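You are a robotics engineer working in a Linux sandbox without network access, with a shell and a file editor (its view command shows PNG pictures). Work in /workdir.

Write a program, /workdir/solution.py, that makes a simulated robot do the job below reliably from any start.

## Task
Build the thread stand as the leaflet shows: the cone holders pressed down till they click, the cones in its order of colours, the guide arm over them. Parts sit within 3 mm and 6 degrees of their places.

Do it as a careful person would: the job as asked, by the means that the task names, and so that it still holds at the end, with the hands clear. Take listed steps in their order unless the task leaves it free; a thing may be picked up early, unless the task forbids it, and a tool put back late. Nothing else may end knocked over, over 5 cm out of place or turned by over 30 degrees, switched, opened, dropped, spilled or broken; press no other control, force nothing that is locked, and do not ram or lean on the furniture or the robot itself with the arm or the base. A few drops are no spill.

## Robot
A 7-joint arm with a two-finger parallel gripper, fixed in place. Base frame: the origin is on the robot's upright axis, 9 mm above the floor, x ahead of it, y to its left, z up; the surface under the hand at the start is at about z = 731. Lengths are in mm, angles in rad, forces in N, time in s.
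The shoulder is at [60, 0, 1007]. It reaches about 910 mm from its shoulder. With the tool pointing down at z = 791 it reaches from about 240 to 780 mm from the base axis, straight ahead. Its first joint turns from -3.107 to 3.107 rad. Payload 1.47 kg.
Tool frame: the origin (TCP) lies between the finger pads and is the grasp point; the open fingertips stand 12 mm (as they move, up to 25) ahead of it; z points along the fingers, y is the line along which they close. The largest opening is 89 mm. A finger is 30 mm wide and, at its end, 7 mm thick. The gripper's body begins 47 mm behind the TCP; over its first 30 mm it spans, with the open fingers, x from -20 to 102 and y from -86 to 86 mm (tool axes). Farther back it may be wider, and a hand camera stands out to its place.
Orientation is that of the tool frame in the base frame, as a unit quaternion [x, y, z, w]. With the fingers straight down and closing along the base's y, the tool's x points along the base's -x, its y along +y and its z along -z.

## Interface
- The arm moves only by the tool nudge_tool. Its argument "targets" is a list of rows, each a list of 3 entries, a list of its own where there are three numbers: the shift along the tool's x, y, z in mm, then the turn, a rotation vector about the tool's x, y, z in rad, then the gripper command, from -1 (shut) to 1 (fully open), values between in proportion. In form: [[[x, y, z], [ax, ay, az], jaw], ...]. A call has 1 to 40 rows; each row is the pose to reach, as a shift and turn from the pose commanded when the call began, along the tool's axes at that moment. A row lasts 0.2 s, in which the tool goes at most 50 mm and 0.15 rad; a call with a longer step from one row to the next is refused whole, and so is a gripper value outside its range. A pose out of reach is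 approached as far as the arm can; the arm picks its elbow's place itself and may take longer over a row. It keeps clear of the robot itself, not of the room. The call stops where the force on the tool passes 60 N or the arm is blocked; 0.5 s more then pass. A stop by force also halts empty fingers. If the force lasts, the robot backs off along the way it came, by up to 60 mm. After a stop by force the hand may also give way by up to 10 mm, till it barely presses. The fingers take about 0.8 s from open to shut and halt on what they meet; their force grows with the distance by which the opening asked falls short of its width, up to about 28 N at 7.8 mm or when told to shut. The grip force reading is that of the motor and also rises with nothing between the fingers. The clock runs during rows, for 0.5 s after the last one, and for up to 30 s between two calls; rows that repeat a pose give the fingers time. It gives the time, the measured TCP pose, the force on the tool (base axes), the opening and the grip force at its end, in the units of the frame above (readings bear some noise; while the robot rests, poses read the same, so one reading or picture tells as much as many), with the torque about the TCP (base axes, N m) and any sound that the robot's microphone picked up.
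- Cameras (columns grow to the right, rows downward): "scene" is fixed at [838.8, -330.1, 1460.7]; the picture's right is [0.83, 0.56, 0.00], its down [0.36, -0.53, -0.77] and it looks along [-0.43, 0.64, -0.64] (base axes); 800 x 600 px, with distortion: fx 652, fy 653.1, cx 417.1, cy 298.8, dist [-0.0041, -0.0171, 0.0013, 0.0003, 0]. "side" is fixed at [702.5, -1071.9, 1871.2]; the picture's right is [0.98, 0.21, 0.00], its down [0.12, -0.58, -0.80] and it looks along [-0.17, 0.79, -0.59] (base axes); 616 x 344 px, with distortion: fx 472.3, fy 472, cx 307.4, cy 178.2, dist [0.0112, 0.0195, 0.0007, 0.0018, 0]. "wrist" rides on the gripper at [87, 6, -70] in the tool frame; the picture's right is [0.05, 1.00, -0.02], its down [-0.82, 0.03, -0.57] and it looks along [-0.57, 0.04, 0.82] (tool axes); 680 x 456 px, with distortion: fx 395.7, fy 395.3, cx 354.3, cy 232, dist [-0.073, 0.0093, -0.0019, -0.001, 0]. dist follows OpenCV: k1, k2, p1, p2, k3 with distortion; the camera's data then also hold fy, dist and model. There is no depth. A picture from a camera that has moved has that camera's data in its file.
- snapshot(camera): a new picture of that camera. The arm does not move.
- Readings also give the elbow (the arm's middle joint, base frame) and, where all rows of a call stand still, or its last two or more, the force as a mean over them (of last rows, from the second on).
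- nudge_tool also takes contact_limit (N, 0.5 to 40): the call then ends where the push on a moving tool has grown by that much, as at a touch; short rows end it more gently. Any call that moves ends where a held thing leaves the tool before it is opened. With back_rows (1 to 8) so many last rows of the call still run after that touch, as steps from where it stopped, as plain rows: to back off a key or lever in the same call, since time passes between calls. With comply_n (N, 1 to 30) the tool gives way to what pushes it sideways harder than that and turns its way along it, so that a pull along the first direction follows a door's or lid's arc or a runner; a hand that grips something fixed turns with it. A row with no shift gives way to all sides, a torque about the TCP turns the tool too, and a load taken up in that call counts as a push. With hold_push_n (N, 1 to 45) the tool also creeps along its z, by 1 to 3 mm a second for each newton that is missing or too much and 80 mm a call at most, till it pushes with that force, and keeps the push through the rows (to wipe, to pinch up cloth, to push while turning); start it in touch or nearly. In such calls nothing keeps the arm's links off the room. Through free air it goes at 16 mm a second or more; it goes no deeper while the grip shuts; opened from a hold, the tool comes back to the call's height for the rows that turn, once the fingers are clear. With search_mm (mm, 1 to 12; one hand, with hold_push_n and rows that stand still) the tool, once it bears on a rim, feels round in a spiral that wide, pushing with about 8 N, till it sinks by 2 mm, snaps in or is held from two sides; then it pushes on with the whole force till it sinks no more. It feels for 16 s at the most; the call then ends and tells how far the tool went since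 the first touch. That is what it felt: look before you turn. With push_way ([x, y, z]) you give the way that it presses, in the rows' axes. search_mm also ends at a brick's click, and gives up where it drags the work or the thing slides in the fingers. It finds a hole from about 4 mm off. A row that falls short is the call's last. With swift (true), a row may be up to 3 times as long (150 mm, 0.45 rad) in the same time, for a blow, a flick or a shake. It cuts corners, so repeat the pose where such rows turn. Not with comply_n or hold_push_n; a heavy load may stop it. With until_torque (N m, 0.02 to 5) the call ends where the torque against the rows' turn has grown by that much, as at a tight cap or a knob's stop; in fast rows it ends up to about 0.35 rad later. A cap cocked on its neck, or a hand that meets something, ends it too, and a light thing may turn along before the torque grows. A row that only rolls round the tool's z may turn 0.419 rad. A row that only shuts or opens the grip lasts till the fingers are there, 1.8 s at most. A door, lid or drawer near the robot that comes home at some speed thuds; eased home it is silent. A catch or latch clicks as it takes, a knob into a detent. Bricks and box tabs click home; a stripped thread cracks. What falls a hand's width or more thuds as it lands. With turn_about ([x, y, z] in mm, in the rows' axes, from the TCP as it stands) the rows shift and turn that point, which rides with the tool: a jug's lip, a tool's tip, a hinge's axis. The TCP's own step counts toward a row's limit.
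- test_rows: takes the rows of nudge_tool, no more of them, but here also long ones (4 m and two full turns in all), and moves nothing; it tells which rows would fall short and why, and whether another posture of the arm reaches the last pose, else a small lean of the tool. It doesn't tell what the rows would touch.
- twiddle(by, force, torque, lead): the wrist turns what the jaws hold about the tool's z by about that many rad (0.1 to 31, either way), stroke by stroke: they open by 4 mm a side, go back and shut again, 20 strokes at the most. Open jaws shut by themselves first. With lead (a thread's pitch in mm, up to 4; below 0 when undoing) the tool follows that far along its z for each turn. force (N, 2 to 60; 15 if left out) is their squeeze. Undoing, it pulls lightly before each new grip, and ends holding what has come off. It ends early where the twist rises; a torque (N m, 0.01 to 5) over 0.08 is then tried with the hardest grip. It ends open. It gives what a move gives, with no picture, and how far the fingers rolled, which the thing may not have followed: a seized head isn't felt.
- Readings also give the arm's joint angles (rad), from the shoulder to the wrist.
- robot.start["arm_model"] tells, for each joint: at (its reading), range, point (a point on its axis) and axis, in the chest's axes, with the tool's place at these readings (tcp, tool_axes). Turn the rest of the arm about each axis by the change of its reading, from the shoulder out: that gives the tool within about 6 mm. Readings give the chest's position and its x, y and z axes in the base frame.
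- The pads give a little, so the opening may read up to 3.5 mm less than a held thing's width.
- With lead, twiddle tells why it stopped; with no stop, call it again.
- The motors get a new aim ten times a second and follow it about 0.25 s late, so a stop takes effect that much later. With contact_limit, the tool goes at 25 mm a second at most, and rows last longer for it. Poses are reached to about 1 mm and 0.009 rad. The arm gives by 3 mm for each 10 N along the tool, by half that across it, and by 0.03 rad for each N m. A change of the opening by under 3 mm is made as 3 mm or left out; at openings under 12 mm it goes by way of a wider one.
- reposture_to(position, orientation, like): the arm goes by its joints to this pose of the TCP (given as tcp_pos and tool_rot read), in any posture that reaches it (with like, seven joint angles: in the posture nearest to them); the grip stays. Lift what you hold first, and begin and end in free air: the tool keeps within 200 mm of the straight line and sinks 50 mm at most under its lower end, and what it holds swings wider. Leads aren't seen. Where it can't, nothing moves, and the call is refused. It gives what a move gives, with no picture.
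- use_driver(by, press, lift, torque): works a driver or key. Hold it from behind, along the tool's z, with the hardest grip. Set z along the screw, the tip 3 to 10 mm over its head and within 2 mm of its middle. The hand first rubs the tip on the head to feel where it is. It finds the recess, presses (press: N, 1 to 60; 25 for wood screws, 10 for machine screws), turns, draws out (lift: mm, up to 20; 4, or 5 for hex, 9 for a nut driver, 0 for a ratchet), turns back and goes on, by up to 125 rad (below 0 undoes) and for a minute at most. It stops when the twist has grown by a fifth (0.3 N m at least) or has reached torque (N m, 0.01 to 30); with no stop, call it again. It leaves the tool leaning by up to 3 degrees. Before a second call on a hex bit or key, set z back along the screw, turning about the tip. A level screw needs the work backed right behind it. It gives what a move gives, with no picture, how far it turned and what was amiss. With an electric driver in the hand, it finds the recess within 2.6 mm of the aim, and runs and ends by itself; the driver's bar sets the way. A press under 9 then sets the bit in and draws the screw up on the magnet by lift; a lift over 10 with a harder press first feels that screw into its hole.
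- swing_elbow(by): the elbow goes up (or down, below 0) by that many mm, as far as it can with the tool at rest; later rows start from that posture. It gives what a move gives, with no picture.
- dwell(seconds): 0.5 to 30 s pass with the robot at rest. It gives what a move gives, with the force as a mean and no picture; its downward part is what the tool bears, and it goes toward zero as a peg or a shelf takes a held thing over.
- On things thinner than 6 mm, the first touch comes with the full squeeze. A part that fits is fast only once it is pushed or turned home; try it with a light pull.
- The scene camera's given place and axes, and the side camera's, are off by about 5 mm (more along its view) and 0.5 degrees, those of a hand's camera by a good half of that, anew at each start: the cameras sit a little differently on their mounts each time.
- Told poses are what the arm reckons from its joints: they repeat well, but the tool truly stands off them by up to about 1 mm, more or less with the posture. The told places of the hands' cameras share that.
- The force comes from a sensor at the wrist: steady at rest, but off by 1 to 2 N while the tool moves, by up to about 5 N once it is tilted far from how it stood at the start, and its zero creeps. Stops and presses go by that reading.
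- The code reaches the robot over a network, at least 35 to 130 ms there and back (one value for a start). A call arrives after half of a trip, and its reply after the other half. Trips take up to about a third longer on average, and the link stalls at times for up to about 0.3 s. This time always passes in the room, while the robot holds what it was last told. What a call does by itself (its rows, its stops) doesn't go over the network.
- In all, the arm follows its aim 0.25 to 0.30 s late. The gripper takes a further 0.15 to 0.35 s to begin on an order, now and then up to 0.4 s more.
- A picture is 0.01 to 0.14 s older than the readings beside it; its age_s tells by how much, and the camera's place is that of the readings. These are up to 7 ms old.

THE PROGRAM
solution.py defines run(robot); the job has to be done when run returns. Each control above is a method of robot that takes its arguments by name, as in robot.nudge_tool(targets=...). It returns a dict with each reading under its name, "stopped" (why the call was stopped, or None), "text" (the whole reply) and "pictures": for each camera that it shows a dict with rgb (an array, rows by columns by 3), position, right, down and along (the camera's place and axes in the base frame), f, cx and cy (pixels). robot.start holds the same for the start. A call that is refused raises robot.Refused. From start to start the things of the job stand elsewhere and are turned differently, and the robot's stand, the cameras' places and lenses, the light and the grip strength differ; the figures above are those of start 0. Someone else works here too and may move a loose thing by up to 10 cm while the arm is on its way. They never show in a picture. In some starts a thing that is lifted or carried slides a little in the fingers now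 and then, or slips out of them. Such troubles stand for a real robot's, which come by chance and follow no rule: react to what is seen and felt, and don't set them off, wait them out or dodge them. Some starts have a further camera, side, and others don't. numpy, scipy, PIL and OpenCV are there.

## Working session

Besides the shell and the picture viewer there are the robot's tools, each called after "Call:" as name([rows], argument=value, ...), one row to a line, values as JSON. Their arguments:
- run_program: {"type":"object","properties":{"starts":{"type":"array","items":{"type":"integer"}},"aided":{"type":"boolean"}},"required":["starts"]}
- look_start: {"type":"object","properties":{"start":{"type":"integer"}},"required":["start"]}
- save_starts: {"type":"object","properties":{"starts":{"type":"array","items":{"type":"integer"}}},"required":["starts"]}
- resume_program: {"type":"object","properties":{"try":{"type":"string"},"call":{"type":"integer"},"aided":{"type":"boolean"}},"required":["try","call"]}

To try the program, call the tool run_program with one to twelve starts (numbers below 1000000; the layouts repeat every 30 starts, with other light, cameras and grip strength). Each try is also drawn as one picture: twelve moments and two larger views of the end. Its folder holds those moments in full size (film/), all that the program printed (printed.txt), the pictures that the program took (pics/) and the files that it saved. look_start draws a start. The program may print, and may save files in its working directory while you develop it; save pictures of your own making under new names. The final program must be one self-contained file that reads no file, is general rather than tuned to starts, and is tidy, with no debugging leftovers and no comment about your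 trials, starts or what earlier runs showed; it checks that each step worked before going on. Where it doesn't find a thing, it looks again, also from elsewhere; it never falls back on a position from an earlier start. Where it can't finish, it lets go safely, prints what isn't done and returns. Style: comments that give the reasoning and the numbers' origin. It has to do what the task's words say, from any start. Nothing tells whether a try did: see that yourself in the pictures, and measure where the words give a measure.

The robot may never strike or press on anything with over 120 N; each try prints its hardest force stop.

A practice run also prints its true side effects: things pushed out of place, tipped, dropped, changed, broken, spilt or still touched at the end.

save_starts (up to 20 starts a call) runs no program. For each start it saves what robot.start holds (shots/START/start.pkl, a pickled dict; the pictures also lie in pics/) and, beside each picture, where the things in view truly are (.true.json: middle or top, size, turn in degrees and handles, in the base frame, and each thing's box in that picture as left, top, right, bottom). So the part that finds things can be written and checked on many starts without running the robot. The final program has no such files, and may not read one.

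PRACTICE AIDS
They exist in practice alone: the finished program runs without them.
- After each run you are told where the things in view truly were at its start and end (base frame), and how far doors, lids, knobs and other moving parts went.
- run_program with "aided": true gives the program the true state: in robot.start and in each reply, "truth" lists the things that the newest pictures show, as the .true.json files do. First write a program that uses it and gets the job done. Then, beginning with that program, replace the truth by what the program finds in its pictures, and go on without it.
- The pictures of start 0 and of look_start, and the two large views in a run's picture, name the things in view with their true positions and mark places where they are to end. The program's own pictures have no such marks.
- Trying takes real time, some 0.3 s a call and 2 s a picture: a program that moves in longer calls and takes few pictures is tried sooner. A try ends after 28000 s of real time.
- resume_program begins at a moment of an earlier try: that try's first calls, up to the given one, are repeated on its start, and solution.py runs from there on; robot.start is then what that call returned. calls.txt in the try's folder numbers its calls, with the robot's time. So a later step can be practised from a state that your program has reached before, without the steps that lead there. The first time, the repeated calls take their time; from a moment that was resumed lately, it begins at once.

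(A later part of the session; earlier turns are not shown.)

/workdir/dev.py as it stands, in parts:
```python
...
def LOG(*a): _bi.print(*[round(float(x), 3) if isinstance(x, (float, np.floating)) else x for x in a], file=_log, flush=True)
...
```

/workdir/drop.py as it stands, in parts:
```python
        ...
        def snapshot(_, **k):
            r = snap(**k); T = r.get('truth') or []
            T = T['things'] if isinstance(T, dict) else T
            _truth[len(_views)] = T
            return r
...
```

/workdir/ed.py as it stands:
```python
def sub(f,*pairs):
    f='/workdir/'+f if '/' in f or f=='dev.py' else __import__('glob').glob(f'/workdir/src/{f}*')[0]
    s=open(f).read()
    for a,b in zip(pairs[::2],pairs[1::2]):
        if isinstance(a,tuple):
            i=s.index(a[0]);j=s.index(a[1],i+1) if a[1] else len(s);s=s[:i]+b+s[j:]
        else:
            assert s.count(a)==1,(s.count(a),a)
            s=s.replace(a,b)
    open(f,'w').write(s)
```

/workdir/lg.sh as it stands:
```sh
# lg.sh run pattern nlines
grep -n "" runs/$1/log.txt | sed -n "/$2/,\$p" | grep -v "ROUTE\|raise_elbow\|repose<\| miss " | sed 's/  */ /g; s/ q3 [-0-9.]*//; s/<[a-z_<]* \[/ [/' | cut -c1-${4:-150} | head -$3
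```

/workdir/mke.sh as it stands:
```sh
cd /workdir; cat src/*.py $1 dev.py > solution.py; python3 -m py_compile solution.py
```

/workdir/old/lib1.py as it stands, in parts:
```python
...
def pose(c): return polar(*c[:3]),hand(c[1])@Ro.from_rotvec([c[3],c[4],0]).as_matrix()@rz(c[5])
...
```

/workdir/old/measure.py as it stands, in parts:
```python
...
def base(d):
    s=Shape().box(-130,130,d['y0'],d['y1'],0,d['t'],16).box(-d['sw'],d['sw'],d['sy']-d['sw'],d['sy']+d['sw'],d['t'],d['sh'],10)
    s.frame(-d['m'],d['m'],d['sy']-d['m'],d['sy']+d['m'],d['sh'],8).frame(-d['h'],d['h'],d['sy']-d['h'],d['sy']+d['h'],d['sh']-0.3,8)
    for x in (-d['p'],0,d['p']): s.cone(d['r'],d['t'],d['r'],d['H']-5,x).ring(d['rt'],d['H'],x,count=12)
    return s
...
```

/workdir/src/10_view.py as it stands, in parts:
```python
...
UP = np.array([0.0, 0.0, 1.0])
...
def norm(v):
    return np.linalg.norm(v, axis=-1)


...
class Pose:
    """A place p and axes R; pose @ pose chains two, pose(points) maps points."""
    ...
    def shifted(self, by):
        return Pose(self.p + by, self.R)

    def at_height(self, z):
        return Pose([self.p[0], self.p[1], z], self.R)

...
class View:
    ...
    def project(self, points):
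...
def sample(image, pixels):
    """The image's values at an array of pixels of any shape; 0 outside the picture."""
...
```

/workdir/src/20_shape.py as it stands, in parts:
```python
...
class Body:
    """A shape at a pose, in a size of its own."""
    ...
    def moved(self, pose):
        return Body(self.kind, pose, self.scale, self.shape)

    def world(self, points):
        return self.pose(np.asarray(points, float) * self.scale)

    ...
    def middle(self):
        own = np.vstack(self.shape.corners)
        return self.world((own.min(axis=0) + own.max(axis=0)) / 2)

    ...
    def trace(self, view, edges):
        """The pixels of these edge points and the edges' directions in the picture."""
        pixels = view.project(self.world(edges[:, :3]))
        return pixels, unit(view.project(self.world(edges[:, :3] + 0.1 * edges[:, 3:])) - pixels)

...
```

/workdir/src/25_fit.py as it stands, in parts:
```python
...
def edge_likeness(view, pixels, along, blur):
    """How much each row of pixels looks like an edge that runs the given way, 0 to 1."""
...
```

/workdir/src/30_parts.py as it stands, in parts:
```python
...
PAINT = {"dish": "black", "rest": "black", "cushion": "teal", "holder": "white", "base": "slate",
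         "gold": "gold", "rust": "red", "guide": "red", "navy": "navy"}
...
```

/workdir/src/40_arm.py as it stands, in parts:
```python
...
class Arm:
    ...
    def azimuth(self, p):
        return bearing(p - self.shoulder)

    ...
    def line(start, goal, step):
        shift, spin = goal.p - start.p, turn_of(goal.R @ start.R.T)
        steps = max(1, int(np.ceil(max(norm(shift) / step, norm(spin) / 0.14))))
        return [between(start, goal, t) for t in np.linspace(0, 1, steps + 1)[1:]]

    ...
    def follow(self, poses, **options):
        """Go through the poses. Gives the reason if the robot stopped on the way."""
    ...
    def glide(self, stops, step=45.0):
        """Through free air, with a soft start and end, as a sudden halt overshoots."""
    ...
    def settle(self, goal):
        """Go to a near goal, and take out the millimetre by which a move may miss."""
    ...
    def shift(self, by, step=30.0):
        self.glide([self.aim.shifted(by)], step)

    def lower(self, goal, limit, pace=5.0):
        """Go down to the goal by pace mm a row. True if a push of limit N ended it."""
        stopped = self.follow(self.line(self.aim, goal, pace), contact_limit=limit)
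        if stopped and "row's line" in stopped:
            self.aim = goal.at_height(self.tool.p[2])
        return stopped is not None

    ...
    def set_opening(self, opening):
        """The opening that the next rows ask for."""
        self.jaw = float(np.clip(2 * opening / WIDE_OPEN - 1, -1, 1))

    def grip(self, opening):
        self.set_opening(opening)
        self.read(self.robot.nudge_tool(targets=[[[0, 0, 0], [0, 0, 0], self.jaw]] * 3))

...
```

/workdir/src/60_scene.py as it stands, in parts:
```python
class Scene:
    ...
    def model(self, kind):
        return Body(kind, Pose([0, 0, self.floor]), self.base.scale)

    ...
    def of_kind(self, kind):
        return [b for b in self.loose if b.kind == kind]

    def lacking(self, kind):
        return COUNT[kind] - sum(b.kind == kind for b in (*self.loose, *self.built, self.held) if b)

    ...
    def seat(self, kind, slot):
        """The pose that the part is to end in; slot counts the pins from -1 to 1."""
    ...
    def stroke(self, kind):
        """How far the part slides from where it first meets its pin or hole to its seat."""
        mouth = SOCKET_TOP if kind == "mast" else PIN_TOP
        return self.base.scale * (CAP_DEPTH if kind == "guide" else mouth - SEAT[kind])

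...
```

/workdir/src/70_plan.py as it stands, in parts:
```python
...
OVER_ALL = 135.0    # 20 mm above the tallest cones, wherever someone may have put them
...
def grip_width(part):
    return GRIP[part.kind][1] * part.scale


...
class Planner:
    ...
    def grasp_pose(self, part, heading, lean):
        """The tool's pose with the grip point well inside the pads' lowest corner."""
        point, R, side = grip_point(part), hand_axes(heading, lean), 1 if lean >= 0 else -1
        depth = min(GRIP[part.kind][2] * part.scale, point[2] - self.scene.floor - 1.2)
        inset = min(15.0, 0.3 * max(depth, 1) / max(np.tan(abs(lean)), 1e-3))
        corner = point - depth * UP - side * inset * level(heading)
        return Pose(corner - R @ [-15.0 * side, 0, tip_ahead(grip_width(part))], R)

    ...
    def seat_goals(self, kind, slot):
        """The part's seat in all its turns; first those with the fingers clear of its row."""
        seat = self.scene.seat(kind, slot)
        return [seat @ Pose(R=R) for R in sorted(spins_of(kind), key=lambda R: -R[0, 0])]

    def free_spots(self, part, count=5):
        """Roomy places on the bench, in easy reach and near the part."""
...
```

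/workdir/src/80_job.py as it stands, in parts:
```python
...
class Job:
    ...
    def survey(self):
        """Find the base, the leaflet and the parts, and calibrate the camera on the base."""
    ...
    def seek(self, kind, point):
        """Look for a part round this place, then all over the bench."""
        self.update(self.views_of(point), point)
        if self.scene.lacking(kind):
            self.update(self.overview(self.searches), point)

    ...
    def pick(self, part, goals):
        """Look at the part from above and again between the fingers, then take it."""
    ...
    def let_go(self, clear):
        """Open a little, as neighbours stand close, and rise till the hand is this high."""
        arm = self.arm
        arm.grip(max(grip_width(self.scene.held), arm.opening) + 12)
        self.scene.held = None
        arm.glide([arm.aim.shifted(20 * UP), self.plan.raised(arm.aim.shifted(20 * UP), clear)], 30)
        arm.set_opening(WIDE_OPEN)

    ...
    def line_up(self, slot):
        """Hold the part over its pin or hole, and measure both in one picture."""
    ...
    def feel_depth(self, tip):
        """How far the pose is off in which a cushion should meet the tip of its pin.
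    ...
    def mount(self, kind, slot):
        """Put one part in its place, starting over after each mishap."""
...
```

Call:
run_program(starts=[120,121,122,123,124,125,126,127,128,129,130,131])

```text
start 120: the program ran to its end; ended at 624 s after 270 calls; force stops 0; side effects: none; picture: runs/025_start120/film.png
truly, at the start (base frame, mm): spool dish middle [473.0, 527.0, 736.0], turned -144.0 degrees; spool cushion middle [199.0, 503.0, 736.0], turned 98.0 degrees; gold topstitch cone middle [612.0, 0.0, 782.0], turned -6.0 degrees; spool dish middle [56.0, 492.0, 736.0], turned 73.0 degrees; spool cushion middle [255.0, 342.0, 736.0], turned 5.0 degrees; rust topstitch cone middle [643.0, 99.0, 782.0], turned 33.0 degrees; spool dish middle [157.0, 696.0, 736.0], turned 38.0 degrees; spool cushion middle [108.0, 604.0, 736.0], turned -18.0 degrees; navy topstitch cone middle [506.0, 121.0, 782.0], turned -57.0 degrees; square mast middle [636.0, 260.0, 857.0], turned 145.0 degrees; thread guide arm middle [343.0, 610.0, 746.0], turned -9.0 degrees; cone holder middle [748.0, 114.0, 751.0], turned 134.0 degrees; cone holder middle [304.0, 267.0, 751.0], turned 125.0 degrees; cone holder middle [586.0, 167.0, 751.0], turned -73.0 degrees; thread stand base middle [457.0, 381.0, 775.0], turned -24.0 degrees; mast rest middle [636.0, 260.0, 748.0], turned -44.0 degrees
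truly, at the end (base frame, mm): spool dish middle [527.0, 328.0, 749.0], turned 100.0 degrees; spool cushion middle [449.0, 362.0, 753.0], turned -19.0 degrees; gold topstitch cone middle [370.0, 397.0, 809.0], turned -31.0 degrees; spool dish middle [370.0, 398.0, 749.0], turned -41.0 degrees; spool cushion middle [527.0, 328.0, 753.0], turned -109.0 degrees; rust topstitch cone middle [447.0, 362.0, 809.0], turned -7.0 degrees; spool dish middle [448.0, 363.0, 749.0], turned -70.0 degrees; spool cushion middle [371.0, 397.0, 753.0], turned -138.0 degrees; navy topstitch cone middle [526.0, 328.0, 809.0], turned -82.0 degrees; square mast middle [471.0, 414.0, 863.0], turned 66.0 degrees; thread guide arm middle [459.0, 386.0, 970.0], turned -24.0 degrees; cone holder middle [448.0, 362.0, 778.0], turned 99.0 degrees; cone holder middle [370.0, 397.0, 777.0], turned 52.0 degrees; cone holder middle [527.0, 328.0, 778.0], turned -78.0 degrees; thread stand base middle [457.0, 381.0, 775.0], turned -24.0 degrees; thread stand leaflet middle [667.0, 612.0, 863.0], turned -39.0 degrees
The thread stand is built.

start 121: the program ran to its end; ended at 593 s after 271 calls; force stops 0; side effects: none; picture: runs/025_start121/film.png
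truly, at the start (base frame, mm): spool dish middle [112.0, 655.0, 739.0], turned -89.0 degrees; spool cushion middle [193.0, 445.0, 739.0], turned -21.0 degrees; gold topstitch cone middle [750.0, 58.0, 786.0], turned 7.0 degrees; spool dish middle [177.0, 611.0, 739.0], turned 136.0 degrees; spool cushion middle [136.0, 524.0, 739.0], turned 107.0 degrees; rust topstitch cone middle [324.0, 176.0, 786.0], turned 49.0 degrees; spool dish middle [4.0, 556.0, 739.0], turned 76.0 degrees; spool cushion middle [259.0, 262.0, 739.0], turned 126.0 degrees; navy topstitch cone middle [480.0, 136.0, 786.0], turned 173.0 degrees; square mast middle [670.0, 251.0, 864.0], turned -171.0 degrees; thread guide arm middle [275.0, 614.0, 749.0], turned -71.0 degrees; cone holder middle [560.0, 60.0, 754.0], turned 174.0 degrees; cone holder middle [473.0, 21.0, 754.0], turned -137.0 degrees; cone holder middle [365.0, 123.0, 754.0], turned -81.0 degrees; mast rest middle [670.0, 251.0, 751.0], turned -74.0 degrees; thread stand base middle [410.0, 358.0, 780.0], turned -48.0 degrees
truly, at the end (base frame, mm): spool dish middle [393.0, 344.0, 753.0], turned 107.0 degrees; spool cushion middle [394.0, 344.0, 756.0], turned -145.0 degrees; gold topstitch cone middle [335.0, 409.0, 814.0], turned -46.0 degrees; spool dish middle [453.0, 279.0, 753.0], turned 56.0 degrees; spool cushion middle [334.0, 409.0, 756.0], turned -13.0 degrees; rust topstitch cone middle [394.0, 344.0, 814.0], turned -33.0 degrees; spool dish middle [334.0, 409.0, 753.0], turned -67.0 degrees; spool cushion middle [453.0, 279.0, 756.0], turned -8.0 degrees; navy topstitch cone middle [453.0, 279.0, 814.0], turned 108.0 degrees; square mast middle [437.0, 383.0, 870.0], turned 132.0 degrees; thread guide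 arm middle [413.0, 361.0, 980.0], turned -48.0 degrees; cone holder middle [394.0, 344.0, 782.0], turned 110.0 degrees; cone holder middle [334.0, 409.0, 782.0], turned 164.0 degrees; cone holder middle [453.0, 279.0, 782.0], turned -116.0 degrees; thread stand base middle [410.0, 358.0, 780.0], turned -48.0 degrees; thread stand leaflet middle [553.0, 599.0, 866.0], turned -43.0 degrees
The thread stand is built.

start 122: the program ran to its end; ended at 689 s after 285 calls; force stops 0; side effects: none; picture: runs/025_start122/film.png
truly, at the start (base frame, mm): spool dish middle [246.0, 326.0, 751.0], turned -97.0 degrees; spool cushion middle [79.0, 426.0, 751.0], turned -120.0 degrees; gold topstitch cone middle [789.0, 146.0, 799.0], turned -66.0 degrees; spool dish middle [314.0, 260.0, 751.0], turned -45.0 degrees; spool cushion middle [318.0, 460.0, 751.0], turned 39.0 degrees; rust topstitch cone middle [380.0, 149.0, 799.0], turned -56.0 degrees; spool dish middle [195.0, 431.0, 751.0], turned 6.0 degrees; spool cushion middle [162.0, 537.0, 751.0], turned -156.0 degrees; navy topstitch cone middle [549.0, 369.0, 799.0], turned 9.0 degrees; square mast middle [667.0, 151.0, 875.0], turned 28.0 degrees; thread guide arm middle [340.0, 601.0, 761.0], turned -64.0 degrees; cone holder middle [488.0, 46.0, 767.0], turned 73.0 degrees; cone holder middle [529.0, 107.0, 767.0], turned -82.0 degrees; cone holder middle [405.0, 87.0, 767.0], turned -49.0 degrees; thread stand base middle [461.0, 283.0, 792.0], turned -65.0 degrees
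truly, at the end (base frame, mm): spool dish middle [445.0, 278.0, 765.0], turned 151.0 degrees; spool cushion middle [410.0, 357.0, 768.0], turned 82.0 degrees; gold topstitch cone middle [409.0, 357.0, 826.0], turned 172.0 degrees; spool dish middle [482.0, 198.0, 765.0], turned 173.0 degrees; spool cushion middle [482.0, 198.0, 768.0], turned -85.0 degrees; rust topstitch cone middle [446.0, 278.0, 826.0], turned -147.0 degrees; spool dish middle [409.0, 357.0, 765.0], turned -131.0 degrees; spool cushion middle [445.0, 277.0, 768.0], turned 52.0 degrees; navy topstitch cone middle [483.0, 197.0, 826.0], turned -94.0 degrees; square mast middle [498.0, 301.0, 881.0], turned -65.0 degrees; thread guide arm middle [469.0, 288.0, 991.0], turned -65.0 degrees; cone holder middle [445.0, 277.0, 794.0], turned 3.0 degrees; cone holder middle [409.0, 356.0, 794.0], turned -169.0 degrees; cone holder middle [482.0, 197.0, 794.0], turned -70.0 degrees; thread stand base middle [465.0, 286.0, 792.0], turned -65.0 degrees; thread stand leaflet middle [645.0, 584.0, 879.0], turned -44.0 degrees
The thread stand is built.

start 123: the program ran to its end; ended at 688 s after 287 calls; force stops 0; side effects: none; picture: runs/025_start123/film.png
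truly, at the start (base frame, mm): spool dish middle [610.0, 30.0, 754.0], turned -49.0 degrees; spool cushion middle [595.0, 172.0, 754.0], turned -22.0 degrees; gold topstitch cone middle [607.0, -131.0, 806.0], turned 126.0 degrees; spool dish middle [524.0, 475.0, 754.0], turned 67.0 degrees; spool cushion middle [462.0, 212.0, 754.0], turned 31.0 degrees; rust topstitch cone middle [351.0, -291.0, 806.0], turned -179.0 degrees; spool dish middle [471.0, 352.0, 754.0], turned -66.0 degrees; spool cushion middle [343.0, 128.0, 754.0], turned -92.0 degrees; navy topstitch cone middle [324.0, -33.0, 806.0], turned 171.0 degrees; square mast middle [574.0, -237.0, 889.0], turned -171.0 degrees; thread guide arm middle [693.0, 413.0, 765.0], turned -114.0 degrees; cone holder middle [555.0, -357.0, 771.0], turned 170.0 degrees; cone holder middle [285.0, -146.0, 771.0], turned 119.0 degrees; cone holder middle [378.0, -227.0, 771.0], turned 91.0 degrees; mast rest middle [574.0, -237.0, 768.0], turned -72.0 degrees; thread stand base middle [472.0, 5.0, 798.0], turned -94.0 degrees
truly, at the end (base frame, mm): spool dish middle [443.0, -87.0, 769.0], turned -162.0 degrees; spool cushion middle [449.0, 6.0, 773.0], turned -154.0 degrees; gold topstitch cone middle [455.0, 102.0, 835.0], turned 45.0 degrees; spool dish middle [450.0, 7.0, 769.0], turned -72.0 degrees; spool cushion middle [444.0, -87.0, 773.0], turned -124.0 degrees; rust topstitch cone middle [450.0, 7.0, 835.0], turned 132.0 degrees; spool dish middle [455.0, 101.0, 769.0], turned 161.0 degrees; spool cushion middle [455.0, 101.0, 773.0], turned 139.0 degrees; navy topstitch cone middle [444.0, -87.0, 835.0], turned 102.0 degrees; square mast middle [512.0, 3.0, 895.0], turned 86.0 degrees; thread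 guide arm middle [478.0, 5.0, 1014.0], turned -94.0 degrees; cone holder middle [449.0, 7.0, 800.0], turned 107.0 degrees; cone holder middle [455.0, 101.0, 800.0], turned 63.0 degrees; cone holder middle [443.0, -88.0, 801.0], turned -41.0 degrees; thread stand base middle [472.0, 5.0, 798.0], turned -94.0 degrees; thread stand leaflet middle [813.0, 52.0, 881.0], turned -99.0 degrees
gold cone: it slipped out of the fingers
The thread stand is built.

start 124: the program did not end by itself; ended at 13 s after 11 calls; force stops 0; side effects: none; picture: runs/025_start124/film.png
truly, at the start (base frame, mm): spool dish middle [638.0, -138.0, 741.0], turned 15.0 degrees; spool cushion middle [516.0, 283.0, 740.0], turned -161.0 degrees; gold topstitch cone middle [311.0, -529.0, 786.0], turned 2.0 degrees; spool dish middle [349.0, 136.0, 741.0], turned 60.0 degrees; spool cushion middle [603.0, -19.0, 740.0], turned 179.0 degrees; rust topstitch cone middle [315.0, -109.0, 786.0], turned -102.0 degrees; spool dish middle [623.0, 323.0, 741.0], turned 65.0 degrees; spool cushion middle [340.0, 255.0, 740.0], turned -139.0 degrees; navy topstitch cone middle [461.0, -457.0, 786.0], turned 74.0 degrees; square mast middle [602.0, -366.0, 860.0], turned -115.0 degrees; thread guide arm middle [543.0, 130.0, 750.0], turned -61.0 degrees; cone holder middle [344.0, -288.0, 755.0], turned -94.0 degrees; cone holder middle [346.0, -628.0, 755.0], turned -90.0 degrees; cone holder middle [471.0, -646.0, 755.0], turned 59.0 degrees; thread stand base middle [471.0, -147.0, 779.0], turned -78.0 degrees; mast rest middle [602.0, -366.0, 752.0], turned -115.0 degrees
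truly, at the end (base frame, mm): spool dish middle [638.0, -138.0, 741.0], turned 15.0 degrees; spool cushion middle [516.0, 283.0, 740.0], turned -161.0 degrees; gold topstitch cone middle [311.0, -529.0, 786.0], turned 2.0 degrees; spool dish middle [349.0, 136.0, 741.0], turned 60.0 degrees; spool cushion middle [603.0, -19.0, 740.0], turned 179.0 degrees; rust topstitch cone middle [315.0, -109.0, 786.0], turned -102.0 degrees; spool dish middle [623.0, 323.0, 741.0], turned 65.0 degrees; spool cushion middle [340.0, 255.0, 740.0], turned -139.0 degrees; navy topstitch cone middle [461.0, -457.0, 786.0], turned 74.0 degrees; square mast middle [602.0, -366.0, 860.0], turned -115.0 degrees; thread guide arm middle [543.0, 130.0, 750.0], turned -61.0 degrees; cone holder middle [344.0, -288.0, 755.0], turned -94.0 degrees; cone holder middle [346.0, -628.0, 755.0], turned -90.0 degrees; cone holder middle [471.0, -646.0, 755.0], turned 59.0 degrees

start 125: the program ran to its end; ended at 628 s after 285 calls; force stops 0; side effects: none; picture: runs/025_start125/film.png
truly, at the start (base frame, mm): spool dish middle [343.0, 76.0, 745.0], turned -10.0 degrees; spool cushion middle [344.0, 281.0, 745.0], turned 11.0 degrees; gold topstitch cone middle [439.0, -572.0, 792.0], turned 173.0 degrees; spool dish middle [534.0, 160.0, 745.0], turned -110.0 degrees; spool cushion middle [510.0, 430.0, 745.0], turned -53.0 degrees; rust topstitch cone middle [296.0, -572.0, 792.0], turned -8.0 degrees; spool dish middle [355.0, -62.0, 745.0], turned -95.0 degrees; spool cushion middle [432.0, 115.0, 745.0], turned -16.0 degrees; navy topstitch cone middle [632.0, -159.0, 792.0], turned 118.0 degrees; square mast middle [537.0, -344.0, 868.0], turned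 108.0 degrees; thread guide arm middle [622.0, 170.0, 755.0], turned 83.0 degrees; cone holder middle [329.0, -324.0, 760.0], turned 12.0 degrees; cone holder middle [618.0, -419.0, 760.0], turned -58.0 degrees; cone holder middle [502.0, -432.0, 760.0], turned 123.0 degrees; thread stand base middle [519.0, -90.0, 785.0], turned -95.0 degrees; mast rest middle [537.0, -344.0, 757.0], turned -72.0 degrees
truly, at the end (base frame, mm): spool dish middle [498.0, -88.0, 759.0], turned -121.0 degrees; spool cushion middle [498.0, -88.0, 762.0], turned -113.0 degrees; gold topstitch cone middle [504.0, -2.0, 819.0], turned 130.0 degrees; spool dish middle [505.0, -1.0, 759.0], turned 137.0 degrees; spool cushion middle [490.0, -175.0, 762.0], turned 156.0 degrees; rust topstitch cone middle [499.0, -89.0, 819.0], turned -35.0 degrees; spool dish middle [491.0, -174.0, 759.0], turned -176.0 degrees; spool cushion middle [505.0, -2.0, 762.0], turned -133.0 degrees; navy topstitch cone middle [490.0, -173.0, 819.0], turned 19.0 degrees; square mast middle [555.0, -93.0, 874.0], turned 85.0 degrees; thread guide arm middle [523.0, -91.0, 983.0], turned -95.0 degrees; cone holder middle [505.0, -2.0, 787.0], turned -27.0 degrees; cone holder middle [490.0, -174.0, 787.0], turned 168.0 degrees; cone holder middle [498.0, -88.0, 787.0], turned 63.0 degrees; thread stand base middle [519.0, -90.0, 785.0], turned -95.0 degrees; thread stand leaflet middle [846.0, -7.0, 873.0], turned -89.0 degrees
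The thread stand is built.

start 126: the program ran to its end; ended at 597 s after 268 calls; force stops 0; side effects: none; picture: runs/025_start126/film.png
truly, at the start (base frame, mm): spool dish middle [599.0, 192.0, 744.0], turned 78.0 degrees; spool cushion middle [458.0, 397.0, 743.0], turned 49.0 degrees; gold topstitch cone middle [359.0, -62.0, 793.0], turned -130.0 degrees; spool dish middle [364.0, 300.0, 744.0], turned 29.0 degrees; spool cushion middle [261.0, 424.0, 743.0], turned 68.0 degrees; rust topstitch cone middle [390.0, -200.0, 793.0], turned 164.0 degrees; spool dish middle [350.0, 497.0, 744.0], turned -178.0 degrees; spool cushion middle [291.0, 184.0, 743.0], turned -19.0 degrees; navy topstitch cone middle [389.0, -278.0, 793.0], turned 13.0 degrees; square mast middle [499.0, -164.0, 874.0], turned -169.0 degrees; thread guide arm middle [552.0, 411.0, 754.0], turned -92.0 degrees; cone holder middle [598.0, 18.0, 759.0], turned 19.0 degrees; cone holder middle [648.0, -168.0, 759.0], turned 164.0 degrees; cone holder middle [375.0, -403.0, 759.0], turned -159.0 degrees; thread stand base middle [480.0, 63.0, 786.0], turned -86.0 degrees; mast rest middle [522.0, -154.0, 756.0], turned -85.0 degrees
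truly, at the end (base frame, mm): spool dish middle [466.0, -29.0, 758.0], turned -56.0 degrees; spool cushion middle [466.0, -30.0, 761.0], turned -33.0 degrees; gold topstitch cone middle [452.0, 154.0, 821.0], turned 156.0 degrees; spool dish middle [453.0, 154.0, 758.0], turned -100.0 degrees; spool cushion middle [459.0, 62.0, 761.0], turned -85.0 degrees; rust topstitch cone middle [459.0, 62.0, 821.0], turned 124.0 degrees; spool dish middle [459.0, 63.0, 758.0], turned 39.0 degrees; spool cushion middle [453.0, 154.0, 761.0], turned -148.0 degrees; navy topstitch cone middle [467.0, -29.0, 821.0], turned -33.0 degrees; square mast middle [519.0, 67.0, 880.0], turned 94.0 degrees; thread guide arm middle [486.0, 65.0, 995.0], turned -86.0 degrees; cone holder middle [452.0, 154.0, 788.0], turned -63.0 degrees; cone holder middle [465.0, -29.0, 788.0], turned 79.0 degrees; cone holder middle [459.0, 62.0, 788.0], turned 161.0 degrees; thread stand base middle [481.0, 64.0, 786.0], turned -86.0 degrees; thread stand leaflet middle [784.0, 118.0, 871.0], turned -86.0 degrees
The thread stand is built.

start 127: the program ran to its end; ended at 664 s after 278 calls; force stops 0; side effects: none; picture: runs/025_start127/film.png
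truly, at the start (base frame, mm): spool dish middle [296.0, 77.0, 750.0], turned -80.0 degrees; spool cushion middle [348.0, 211.0, 750.0], turned -3.0 degrees; gold topstitch cone middle [582.0, -423.0, 799.0], turned -14.0 degrees; spool dish middle [358.0, 327.0, 750.0], turned -129.0 degrees; spool cushion middle [467.0, 470.0, 750.0], turned 69.0 degrees; rust topstitch cone middle [487.0, -386.0, 799.0], turned 98.0 degrees; spool dish middle [464.0, 287.0, 750.0], turned 107.0 degrees; spool cushion middle [386.0, 113.0, 750.0], turned 84.0 degrees; navy topstitch cone middle [427.0, -242.0, 799.0], turned -72.0 degrees; square mast middle [503.0, -259.0, 879.0], turned 118.0 degrees; thread guide arm middle [602.0, 233.0, 760.0], turned -153.0 degrees; cone holder middle [337.0, -62.0, 766.0], turned 20.0 degrees; cone holder middle [350.0, -361.0, 766.0], turned -110.0 degrees; cone holder middle [369.0, -155.0, 766.0], turned -11.0 degrees
truly, at the end (base frame, mm): spool dish middle [491.0, 92.0, 764.0], turned 161.0 degrees; spool cushion middle [490.0, 91.0, 768.0], turned -120.0 degrees; gold topstitch cone middle [492.0, 92.0, 828.0], turned -74.0 degrees; spool dish middle [462.0, -88.0, 764.0], turned 85.0 degrees; spool cushion middle [477.0, 1.0, 768.0], turned -103.0 degrees; rust topstitch cone middle [477.0, 2.0, 828.0], turned 40.0 degrees; spool dish middle [476.0, 2.0, 764.0], turned -25.0 degrees; spool cushion middle [462.0, -88.0, 768.0], turned -11.0 degrees; navy topstitch cone middle [462.0, -88.0, 828.0], turned 161.0 degrees; square mast middle [536.0, -8.0, 885.0], turned 81.0 degrees; thread guide arm middle [503.0, -3.0, 1000.0], turned -99.0 degrees; cone holder middle [461.0, -88.0, 794.0], turned -97.0 degrees; cone holder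 middle [491.0, 91.0, 794.0], turned -167.0 degrees; cone holder middle [476.0, 1.0, 795.0], turned -99.0 degrees; thread stand base middle [498.0, -2.0, 792.0], turned -99.0 degrees; thread stand leaflet middle [845.0, 75.0, 877.0], turned -94.0 degrees
The thread stand is built.

start 128: the program did not end by itself; ended at 39 s after 20 calls; force stops 0; side effects: none; picture: runs/025_start128/film.png
truly, at the start (base frame, mm): spool dish middle [386.0, 334.0, 739.0], turned -134.0 degrees; spool cushion middle [432.0, 153.0, 739.0], turned 13.0 degrees; gold topstitch cone middle [287.0, -433.0, 786.0], turned 81.0 degrees; spool dish middle [309.0, 32.0, 739.0], turned -169.0 degrees; spool cushion middle [558.0, 81.0, 739.0], turned 63.0 degrees; rust topstitch cone middle [314.0, -167.0, 786.0], turned 59.0 degrees; spool dish middle [384.0, 469.0, 739.0], turned 88.0 degrees; spool cushion middle [295.0, 254.0, 739.0], turned -86.0 degrees; navy topstitch cone middle [335.0, -306.0, 786.0], turned 49.0 degrees; square mast middle [466.0, -322.0, 861.0], turned 97.0 degrees; thread guide arm middle [575.0, 321.0, 749.0], turned -24.0 degrees; cone holder middle [350.0, -235.0, 754.0], turned 106.0 degrees; cone holder middle [366.0, -436.0, 754.0], turned -117.0 degrees; cone holder middle [578.0, -433.0, 754.0], turned -55.0 degrees; thread stand base middle [474.0, -88.0, 779.0], turned -86.0 degrees; mast rest middle [471.0, -300.0, 751.0], turned -82.0 degrees
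truly, at the end (base frame, mm): spool dish middle [386.0, 334.0, 739.0], turned -134.0 degrees; spool cushion middle [432.0, 153.0, 739.0], turned 13.0 degrees; gold topstitch cone middle [287.0, -433.0, 786.0], turned 81.0 degrees; spool dish middle [309.0, 32.0, 739.0], turned -169.0 degrees; spool cushion middle [558.0, 81.0, 739.0], turned 63.0 degrees; rust topstitch cone middle [314.0, -167.0, 786.0], turned 59.0 degrees; spool dish middle [384.0, 469.0, 739.0], turned 88.0 degrees; spool cushion middle [295.0, 254.0, 739.0], turned -86.0 degrees; navy topstitch cone middle [335.0, -306.0, 786.0], turned 49.0 degrees; square mast middle [466.0, -322.0, 861.0], turned 97.0 degrees; thread guide arm middle [575.0, 321.0, 749.0], turned -24.0 degrees; cone holder middle [350.0, -235.0, 754.0], turned 106.0 degrees; cone holder middle [366.0, -436.0, 754.0], turned -117.0 degrees; cone holder middle [578.0, -433.0, 754.0], turned -55.0 degrees; thread stand base middle [474.0, -88.0, 779.0], turned -86.0 degrees; mast rest middle [471.0, -300.0, 751.0], turned -82.0 degrees

start 129: the program ran to its end; ended at 637 s after 271 calls; force stops 0; side effects: none; picture: runs/025_start129/film.png
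truly, at the start (base frame, mm): spool dish middle [589.0, 172.0, 749.0], turned 135.0 degrees; spool cushion middle [663.0, 211.0, 749.0], turned 157.0 degrees; gold topstitch cone middle [312.0, -418.0, 796.0], turned 30.0 degrees; spool dish middle [720.0, 280.0, 749.0], turned -131.0 degrees; spool cushion middle [427.0, -97.0, 749.0], turned -28.0 degrees; rust topstitch cone middle [583.0, -377.0, 796.0], turned 58.0 degrees; spool dish middle [486.0, -21.0, 749.0], turned -149.0 degrees; spool cushion middle [871.0, 192.0, 749.0], turned 78.0 degrees; navy topstitch cone middle [396.0, -204.0, 796.0], turned 55.0 degrees; square mast middle [447.0, -426.0, 872.0], turned 165.0 degrees; thread guide arm middle [679.0, 16.0, 759.0], turned -16.0 degrees; cone holder middle [218.0, -375.0, 764.0], turned -146.0 degrees; cone holder middle [545.0, -562.0, 764.0], turned -103.0 degrees; cone holder middle [327.0, -286.0, 764.0], turned -123.0 degrees; mast rest middle [447.0, -426.0, 761.0], turned -97.0 degrees
truly, at the end (base frame, mm): spool dish middle [515.0, -208.0, 762.0], turned -4.0 degrees; spool cushion middle [561.0, -134.0, 766.0], turned 12.0 degrees; gold topstitch cone middle [561.0, -134.0, 823.0], turned -35.0 degrees; spool dish middle [469.0, -282.0, 763.0], turned 84.0 degrees; spool cushion middle [514.0, -209.0, 766.0], turned -166.0 degrees; rust topstitch cone middle [515.0, -209.0, 823.0], turned -29.0 degrees; spool dish middle [562.0, -134.0, 763.0], turned 92.0 degrees; spool cushion middle [469.0, -283.0, 766.0], turned -63.0 degrees; navy topstitch cone middle [469.0, -282.0, 823.0], turned -36.0 degrees; square mast middle [564.0, -239.0, 878.0], turned 58.0 degrees; thread guide arm middle [537.0, -223.0, 988.0], turned -122.0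 degrees; cone holder middle [515.0, -208.0, 791.0], turned 163.0 degrees; cone holder middle [469.0, -282.0, 791.0], turned 123.0 degrees; cone holder middle [562.0, -135.0, 792.0], turned 168.0 degrees; thread stand base middle [533.0, -220.0, 789.0], turned -122.0 degrees; thread stand leaflet middle [820.0, -388.0, 876.0], turned -126.0 degrees
The thread stand is built.

start 130: the program ran to its end; ended at 284 s after 117 calls; force stops 0; side effects: none; picture: runs/025_start130/film.png
truly, at the start (base frame, mm): spool dish middle [432.0, 614.0, 736.0], turned -154.0 degrees; spool cushion middle [283.0, 361.0, 735.0], turned -16.0 degrees; gold topstitch cone middle [174.0, 427.0, 786.0], turned 74.0 degrees; spool dish middle [16.0, 694.0, 736.0], turned 41.0 degrees; spool cushion middle [556.0, 522.0, 735.0], turned -21.0 degrees; rust topstitch cone middle [680.0, 125.0, 786.0], turned -160.0 degrees; spool dish middle [138.0, 539.0, 736.0], turned 169.0 degrees; spool cushion middle [-49.0, 613.0, 735.0], turned -121.0 degrees; navy topstitch cone middle [440.0, 203.0, 786.0], turned 72.0 degrees; square mast middle [699.0, 447.0, 867.0], turned 121.0 degrees; thread guide arm middle [161.0, 755.0, 746.0], turned 23.0 degrees; cone holder middle [525.0, 95.0, 752.0], turned 173.0 degrees; cone holder middle [532.0, 225.0, 752.0], turned 162.0 degrees; cone holder middle [367.0, 318.0, 752.0], turned 168.0 degrees; thread stand base middle [392.0, 462.0, 779.0], turned -34.0 degrees
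truly, at the end (base frame, mm): spool dish middle [455.0, 392.0, 750.0], turned 111.0 degrees; spool cushion middle [283.0, 361.0, 735.0], turned -16.0 degrees; gold topstitch cone middle [174.0, 427.0, 786.0], turned 74.0 degrees; spool dish middle [379.0, 444.0, 750.0], turned -114.0 degrees; spool cushion middle [556.0, 522.0, 735.0], turned -21.0 degrees; rust topstitch cone middle [680.0, 125.0, 786.0], turned -160.0 degrees; spool dish middle [302.0, 497.0, 750.0], turned 54.0 degrees; spool cushion middle [310.0, 505.0, 774.0], turned 146.0 degrees; navy topstitch cone middle [440.0, 203.0, 786.0], turned 72.0 degrees; square mast middle [699.0, 447.0, 867.0], turned 121.0 degrees; thread guide arm middle [161.0, 755.0, 746.0], turned 23.0 degrees; cone holder middle [525.0, 95.0, 752.0], turned 173.0 degrees; cone holder middle [532.0, 225.0, 752.0], turned 162.0 degrees; cone holder middle [367.0, 318.0, 752.0], turned 168.0 degrees; thread stand base middle [392.0, 462.0, 779.0], turned -34.0 degrees
Stopped: it stays 3 mm above its seat. Not mounted: cushion, cushion, cushion, cone holder, cone holder, cone holder, gold cone, rust cone, navy cone, mast, guide arm.

start 131: the program ran to its end; ended at 514 s after 234 calls; force stops 0; side effects: ts holder1 on the floor; picture: runs/025_start131/film.png
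truly, at the start (base frame, mm): spool dish middle [401.0, 33.0, 738.0], turned -69.0 degrees; spool cushion middle [429.0, 234.0, 738.0], turned 88.0 degrees; gold topstitch cone middle [460.0, -463.0, 788.0], turned -147.0 degrees; spool dish middle [410.0, 317.0, 738.0], turned 27.0 degrees; spool cushion middle [412.0, 138.0, 738.0], turned 52.0 degrees; rust topstitch cone middle [739.0, -203.0, 788.0], turned -133.0 degrees; spool dish middle [523.0, 220.0, 738.0], turned -138.0 degrees; spool cushion middle [610.0, 452.0, 738.0], turned -129.0 degrees; navy topstitch cone middle [433.0, -262.0, 788.0], turned 65.0 degrees; square mast middle [544.0, -303.0, 870.0], turned -105.0 degrees; thread guide arm middle [687.0, 157.0, 749.0], turned 101.0 degrees; cone holder middle [405.0, -91.0, 754.0], turned -82.0 degrees; cone holder middle [677.0, -347.0, 754.0], turned -41.0 degrees; cone holder middle [435.0, -378.0, 754.0], turned 160.0 degrees
truly, at the end (base frame, mm): spool dish middle [533.0, -48.0, 753.0], turned 174.0 degrees; spool cushion middle [567.0, 39.0, 756.0], turned -46.0 degrees; gold topstitch cone middle [460.0, -463.0, 788.0], turned -147.0 degrees; spool dish middle [500.0, -134.0, 753.0], turned -146.0 degrees; spool cushion middle [533.0, -48.0, 756.0], turned -79.0 degrees; rust topstitch cone middle [739.0, -203.0, 788.0], turned -133.0 degrees; spool dish middle [567.0, 40.0, 753.0], turned 85.0 degrees; spool cushion middle [500.0, -135.0, 756.0], turned 84.0 degrees; navy topstitch cone middle [433.0, -262.0, 788.0], turned 65.0 degrees; square mast middle [543.0, -303.0, 870.0], turned -104.0 degrees; thread guide arm middle [687.0, 157.0, 749.0], turned 101.0 degrees; cone holder middle [567.0, 39.0, 783.0], turned -134.0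 degrees; cone holder middle [-146.0, -224.0, 14.0], turned -61.0 degrees; cone holder middle [533.0, -48.0, 784.0], turned 80.0 degrees; thread stand base middle [555.0, -56.0, 781.0], turned -111.0 degrees; mast rest middle [544.0, -281.0, 751.0], turned -98.0 degrees
cone holder: it slipped out of the fingers
cone holder: the arm fell short of its goal
cone holder: the arm fell short of its goal
cone holder: the arm fell short of its goal
cone holder: the arm fell short of its goal
cone holder: the arm fell short of its goal
cone holder: the arm fell short of its goal
cone holder: the arm fell short of its goal
cone holder: the arm fell short of its goal
cone holder: the arm fell short of its goal
cone holder: the arm fell short of its goal
Stopped: the arm fell short of its goal. Not mounted: cone holder, gold cone, rust cone, navy cone, mast, guide arm.
```

```bash
cd /workdir; for s in 124 128; do echo "## $s"; ls runs/025_start$s; cat runs/025_start$s/printed.txt; tail -5 runs/025_start$s/log.txt | cut -c1-170; tail -3 runs/025_start$s/calls.txt; done; grep -H "^real" runs/025_*/log.txt; free -m; nproc
```

```text
## 124
calls.txt
film
film.png
log.txt
pics
printed.txt
solution.py
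    10.4 repose<overview<survey [ 489.7   93.8 1279.6] F [ 0.5 -0.7  0.1] op 88.9 0.1 q3 0.0/-0.0 1297  
  VIEW 3 overview<survey
    12.7 repose<overview<survey [ 454.4  307.8 1280.1] F [ 0.6 -0.4  0. ] op 88.9 0.1 q3 0.0/-0.0 1304  
  VIEW 4 overview<survey
STANDING [ 602.32 -365.06  740.41] [ 0.02 -1.31  7.32] 64.475 0.83
9 10.5 s snapshot
10 12.7 s reposture_to
11 12.8 s snapshot
## 128
calls.txt
film
film.png
log.txt
pics
printed.txt
solution.py
MEASURE gold [ 286.46 -433.07  787.18] 0.876 0.793
MEASURE rust [ 313.47 -166.55  787.18] 0.901 0.91
MEASURE guide [574.83 320.98 750.7 ] 0.695 0.847
MEASURE rest [ 470.98 -299.89  753.11] 0.949 0.767
STANDING [ 464.97 -322.08  743.52] [ -6.02 -22.19   7.47] 5.219 0.823
18 35.5 s snapshot
19 39.4 s nudge_tool
20 39.5 s snapshot
runs/025_start120/log.txt:real 874.587 cpu 71.436
runs/025_start121/log.txt:real 848.859 cpu 71.888
runs/025_start122/log.txt:real 970.912 cpu 73.553
runs/025_start123/log.txt:real 890.841 cpu 74.112
runs/025_start125/log.txt:real 807.398 cpu 75.592
runs/025_start126/log.txt:real 809.312 cpu 68.883
runs/025_start127/log.txt:real 898.343 cpu 68.309
runs/025_start129/log.txt:real 882.216 cpu 72.901
runs/025_start130/log.txt:real 483.053 cpu 67.301
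runs/025_start131/log.txt:real 694.19 cpu 87.248
               total        used        free      shared  buff/cache   available
Mem:            3984         343        3666          13         197        3641
Swap:              0           0           0
2
```

```bash
cd /workdir && sh lg.sh 025_start130 "===== cushion" 62 150 | grep -v "VIEW.*pick"
```

```text
149:===== cushion -1
151: 206.1 glide [-48.6 612.3 891.2] F [0.2 0.4 0.4] op 88.8 0.0/-0.3 1216 
154:SIGHT cushion [-49.25 613.03 731.61] [-1.02 0.56 0. ] yaw 0.0 tilt 0.0 sup 0.892 col 0.996
155:GRASP cushion [622.6 1.75 755.35 0. 0. 0. ] 0.0 70.997
157: 209.8 glide [-49.2 612.7 780.8] F [0. 0.2 0.2] op 70.8 0.2/-0.1 1189 
158: 211.7 lower [-49.2 612.9 755.6] F [0. 0.2 0.5] op 70.8 0.0/-0.1 1177 
160:SIGHT cushion [-49.32 614.18 731.61] [-0.07 1.16 0. ] yaw 0.0 tilt 0.0 sup 0.4 col 0.969
161: 213.8 grip [-49.2 613. 757. ] F [0.2 0.8 2.5] op 37.5 18.8/-0.1 1178 
162:GRIP 51.654 37.5 18.8
164: 220.2 glide [302.6 495.9 874.9] F [-0.1 0.5 0.4] op 35.6 19.4/0.2 1259 
165: VIEW 30 line_up<thread<insert<mount
166:HELD [ 1.82 0.15 25.17] [ 0.02 -0.1 -0.23] [-0.56 -0.04 -0. ] 0.833 0.833
167:BASE [-1.6 1.26 0. ] 0.054 0.781
168: 222.5 glide [308.7 492. 859.6] F [0. 0.3 0.2] op 35.6 19.2/0.2 1255 
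169: 225.1 lower [308.9 492. 854.3] F [-0.1 0.2 0.6] op 35.6 18.9/0.2 1255 stopped in row 10: the force on the tool changed by 
170:FEEL 1.222 [-0.1 0.2 0.6]
171: 226.8 glide [308.6 492. 858.3] F [0. 0.3 0. ] op 35.6 18.8/0.2 1256 
172: 228.5 glide [301.8 496.5 858.5] F [0.1 0.4 0.1] op 35.6 19.2/0.2 1256 
173: 229.5 settle [301.8 496.5 858.5] F [0. 0.4 0.1] op 35.6 18.7/0.2 1256 
174: 231.0 lower [301.6 496.7 853.9] F [0. 0.4 0. ] op 35.6 18.4/0.2 1254 
175:TIP [ 0.15 0.01 -0.4 ]
176: 232.7 lower [301.9 497. 848.9] F [0. 0.4 0.2] op 46.7 0.0/0.2 1253 
177: 234.3 lower [302. 496.5 844.2] F [0. 0.2 0.6] op 46.7 0.0/0.2 1251 
178: 236.2 lower [302. 496.7 838.2] F [0.2 0.2 0.4] op 46.7 0.2/0.2 1249 
179: VIEW 31 ease_on<thread<insert<mount
180:HELD [ 2.08 0.85 25.47] [ 0.17 -0.72 0.31] [0.29 1.04 0. ] 0.177 0.169
181: 239.2 lower [301.2 496.1 788.1] F [-0.3 0.4 0.3] op 46.7 0.0/0.3 1234 
182:OVER SEAT [-0.25 -0.59 11.38] 12
183: 240.9 grip [301.1 496.2 788.4] F [0. 0.3 0.3] op 63.9 0.1/0.3 1234 
184: 243.1 glide [301.9 496.8 891.6] F [0. 0.4 0. ] op 63.9 0.0/0.2 1262 
185: VIEW 32 look_at_seat<is_seated<mount
186:BASE [0.23 0.08 0. ] -0.048 0.719
187:PLACED cushion [ 0.14 -0.07 3.79] 0.129 0.441 0.372
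189: 247.7 glide [301.9 496.3 890.6] F [0. 0.4 0.4] op 88.8 0.1/0.1 1264 
190: 249.8 grip [301.9 496.2 890.4] F [0. 0.3 0.2] op 17.7 0.0/0.1 1264 
191: 253.8 lower [303. 496.9 822. ] F [0.2 0.3 0.5] op 17.7 0.2/0.1 1247 stopped in row 17: the force on the tool changed by 
192: 258.1 lower [303.5 497.9 813.4] F [-1.1 0.1 5.5] op 17.9 0.1/0.1 1243 stopped in row 18: the force on the tool changed by 
193: 260.2 glide [302.7 496.3 888.7] F [0. 0.3 0.1] op 17.7 0.1/0.1 1263 
195: 262.5 grip [302.7 496.3 888.6] F [0. 0.3 0.2] op 88.8 0.2/0.1 1263 
196: VIEW 33 look_at_seat<is_seated<mount
197:BASE [-0.28 0.15 0. ] -0.228 0.718
198:PLACED cushion [0.11 0.18 3.36] 0.151 0.428 0.772
200: 264.8 glide [302.9 496.3 891.9] F [-0.2 0.5 0. ] op 88.8 0.1/0.1 1265 
201: 267.1 grip [302.5 497.4 891.9] F [-0.1 0.4 0.2] op 18.4 0.1/0.1 1264 
202: 270.9 lower [302.2 497. 822.8] F [-0.1 0.4 0.6] op 18.4 0.6/0.1 1248 stopped in row 16: the force on the tool changed by 
203: 275.6 lower [302.5 498.8 813.8] F [-0.2 -1.3 9.6] op 17.7 9.5/0.1 1244 stopped in row 20: the force on the tool changed by 
204: 277.6 glide [302.4 496.9 888.1] F [-0.1 0.4 0.3] op 17.7 0.1/0.1 1264 
206: 279.7 grip [302.3 496.9 888.1] F [0. 0.4 0.3] op 88.8 0.1/0.1 1264 
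207: VIEW 34 look_at_seat<is_seated<mount
208:BASE [0.4 0.29 0. ] -0.074 0.676
209:PLACED cushion [0.19 0.16 3.14] 0.213 0.459 0.769
210:PRINT Stopped: it stays 3 mm above its seat. Not mounted: cushion, cushion, cushion, cone holder, cone holder, cone holder, gold cone, rust cone, 
211: 281.3 grip [302.3 496.9 888.1] F [-0.1 0.3 0.4] op 88.8 0.1/0.1 1264 
213: 284.2 glide [ 303. 497. 1126.4] F [-0.2 0.4 0.1] op 88.8 0.0/0.0 1269 
214:real 483.053 cpu 67.301
```

View /workdir/v/a.png

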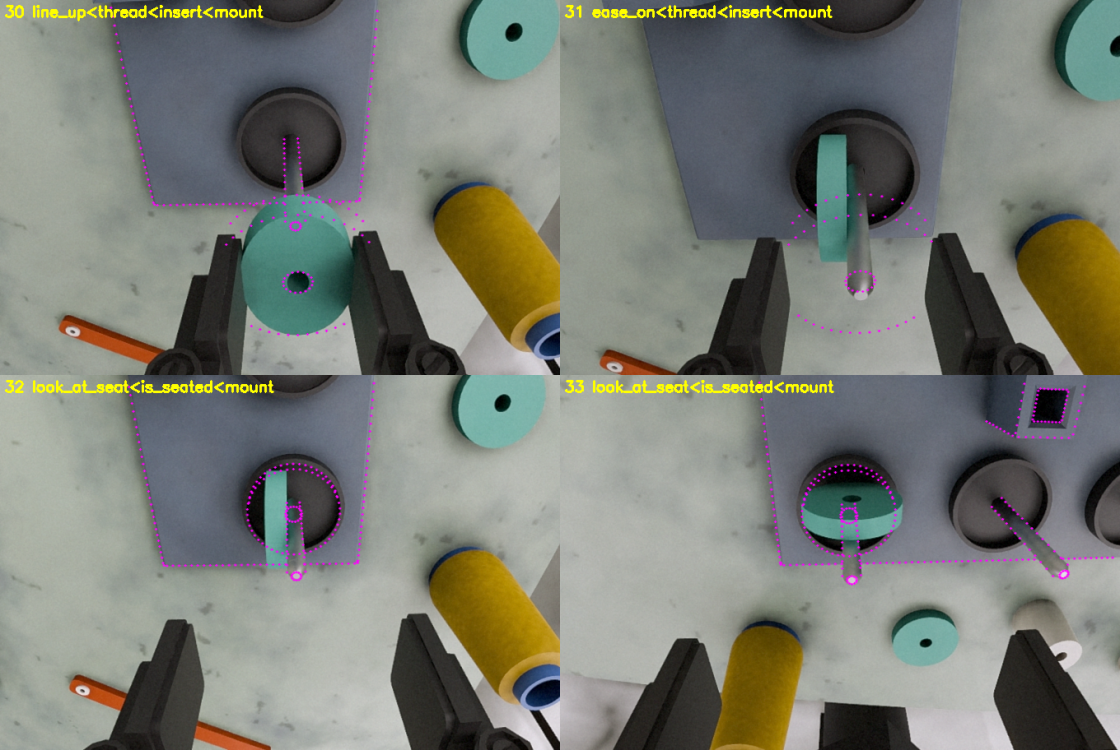

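```bash
cd /workdir && cat > e_tmp.py <<'E'
from ed import sub
sub('25', '''        if len(edges):
            pixels = view.project(trial.world(edges[:, :3]) + shifts[:, None])
            score[i] += edge_likeness(view, pixels, trial.trace(view, edges)[1], blur)
''', '''        points, along = trial.world(edges[:, :3]), trial.trace(view, edges)[1]
        for j in range(0, len(shifts), 500) if len(edges) else ():     # in lots, to spare memory
            pixels = view.project(points + shifts[j:j + 500, None])
            score[i, j:j + 500] += edge_likeness(view, pixels, along, blur)
''')
sub('30', 'value.astype(np.float32) for name', 'value.astype(np.float16) for name', 'view.paint[PAINT[model.kind]].copy()', 'view.paint[PAINT[model.kind]].astype(np.float32)')
sub('50', 'sample(free * view.paint["bench"], pixels)', 'sample(free * view.paint["bench"].astype(np.float32), pixels)', '[shown].mean()', '[shown].mean(dtype=float)')
E
python3 e_tmp.py; grep -n "\.paint\[" src/*.py | cut -c1-120; python3 t18.py
cat > e6.py <<'E'
def run(robot):
    job=Job(robot); job.survey(); arm,scene,plan=job.arm,job.scene,job.plan
    job.mount('holder',0)
    rng=np.random.default_rng(int(job.middle[0]*100)%1000)
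    def truth(near):
        r=robot.snapshot(camera='wrist'); T=r['truth']; T=T['things'] if isinstance(T,dict) else T
        return min([t for t in T if 'cushion' in t['name']],key=lambda t:norm(np.array(t['centre'])-near),default=None)
    pin=scene.seat('cushion',0).p
    for n in range(NTRIAL):
      try:
        if scene.lacking('cushion'): job.seek('cushion',arm.tool.p)
        part=min([c for c in scene.of_kind('cushion') if c.pose.tilt<0.1],key=lambda c:norm(c.pose.p-pin))
        job.pick(part,plan.seat_goals('cushion',0))
        tool,drop=job.line_up(0); tip=tool.shifted(scene.stroke('cushion')*UP)
        tip=tip.shifted(job.feel_depth(tip))
        off=rng.uniform(-OFF,OFF,3)*[1,1,0]; tip=tip.shifted(tip.R@off); arm.settle(tip.shifted(4*UP))
        var=VARS[n%len(VARS)]; w=grip_width(scene.held); info=[]
        note=lambda:info.append('%.1f:%.1f/%.1f/%.0f'%(arm.tool.p[2]-tip.p[2],arm.force[2],arm.opening,arm.reply['grasp_force']))
        def down(d,lim,pace=1.0):
            with contextlib.suppress(Lost): arm.lower(tip.shifted(-d*UP),lim,pace)
            note()
        VARIANT(var,arm,tip,w,down,note)
        job.let_go(OVER_ALL)
        c=truth(pin); ok=c is not None and norm((np.array(c['centre'])-pin)[:2])<4
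        LOG('TRIAL',var,int(ok),'%.1f %.1f'%tuple(off[:2]),c and int(c['centre'][2]-scene.floor),*info)
        if ok:
            part=Body('cushion',Pose([*pin[:2],c['centre'][2]-5]),scene.base.scale)
            t=plan.grasp_pose(part,arm.azimuth(pin),0); arm.set_opening(w+15)
            arm.glide([t.shifted(30*UP),t]); arm.grip(w-8)
            spot=plan.free_spots(part)[0]; t2=t.shifted(spot-part.pose.p)
            arm.follow(arm.line(arm.aim,t.shifted(35*UP),12)); arm.grip(0)
            arm.glide([t2.at_height(scene.floor+165),t2.shifted(2*UP)]); arm.grip(w+15); arm.shift(60*UP); arm.set_opening(89)
            scene.loose.append(part.moved(Pose(spot)))
      except Trouble as e:
        LOG('OOPS',e); scene.held=None; arm.grip(89); arm.shift(60*UP)
def VARIANT(var,arm,tip,w,down,note):
    if var=='A':
        down(0,4); arm.set_opening(w-5); down(5,12); down(10,12)
    if var=='B':
        down(8,2.5,0.7); arm.set_opening(w-5); down(9,12); down(12,12)
    if var=='C':
        down(8,2.5,0.7)
        for o in np.arange(arm.opening+3.5,w-2,3.5):
            with contextlib.suppress(Lost): arm.grip(o)
            note()
        down(12,12)
    if var=='D':
        down(10,8,1.0); arm.set_opening(w-5); down(12,12)
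NTRIAL=24; VARS='ABCD'; OFF=2.0
E
sh mke.sh e6.py
```

```text
src/30_parts.py:156:    pad, paint = 400, view.paint[PAINT[model.kind]].astype(np.float32)
src/50_bench.py:16:        votes += sample(free * view.paint["bench"].astype(np.float32), pixels)
src/50_bench.py:80:    return view.paint[PAINT[body.kind]][shown].mean(dtype=float)
import 80 80 1
load 197 197 1
top 207 199 1
base 212 212 4
leaf 212 212 5
stock 235 235 10
cal 277 256 19
stock 277 278 26
[[1.5], [1.5], [2.5, 1.5], [1.5], [1.5], [1.5], [1.5], [1.5], [1.5]]
```

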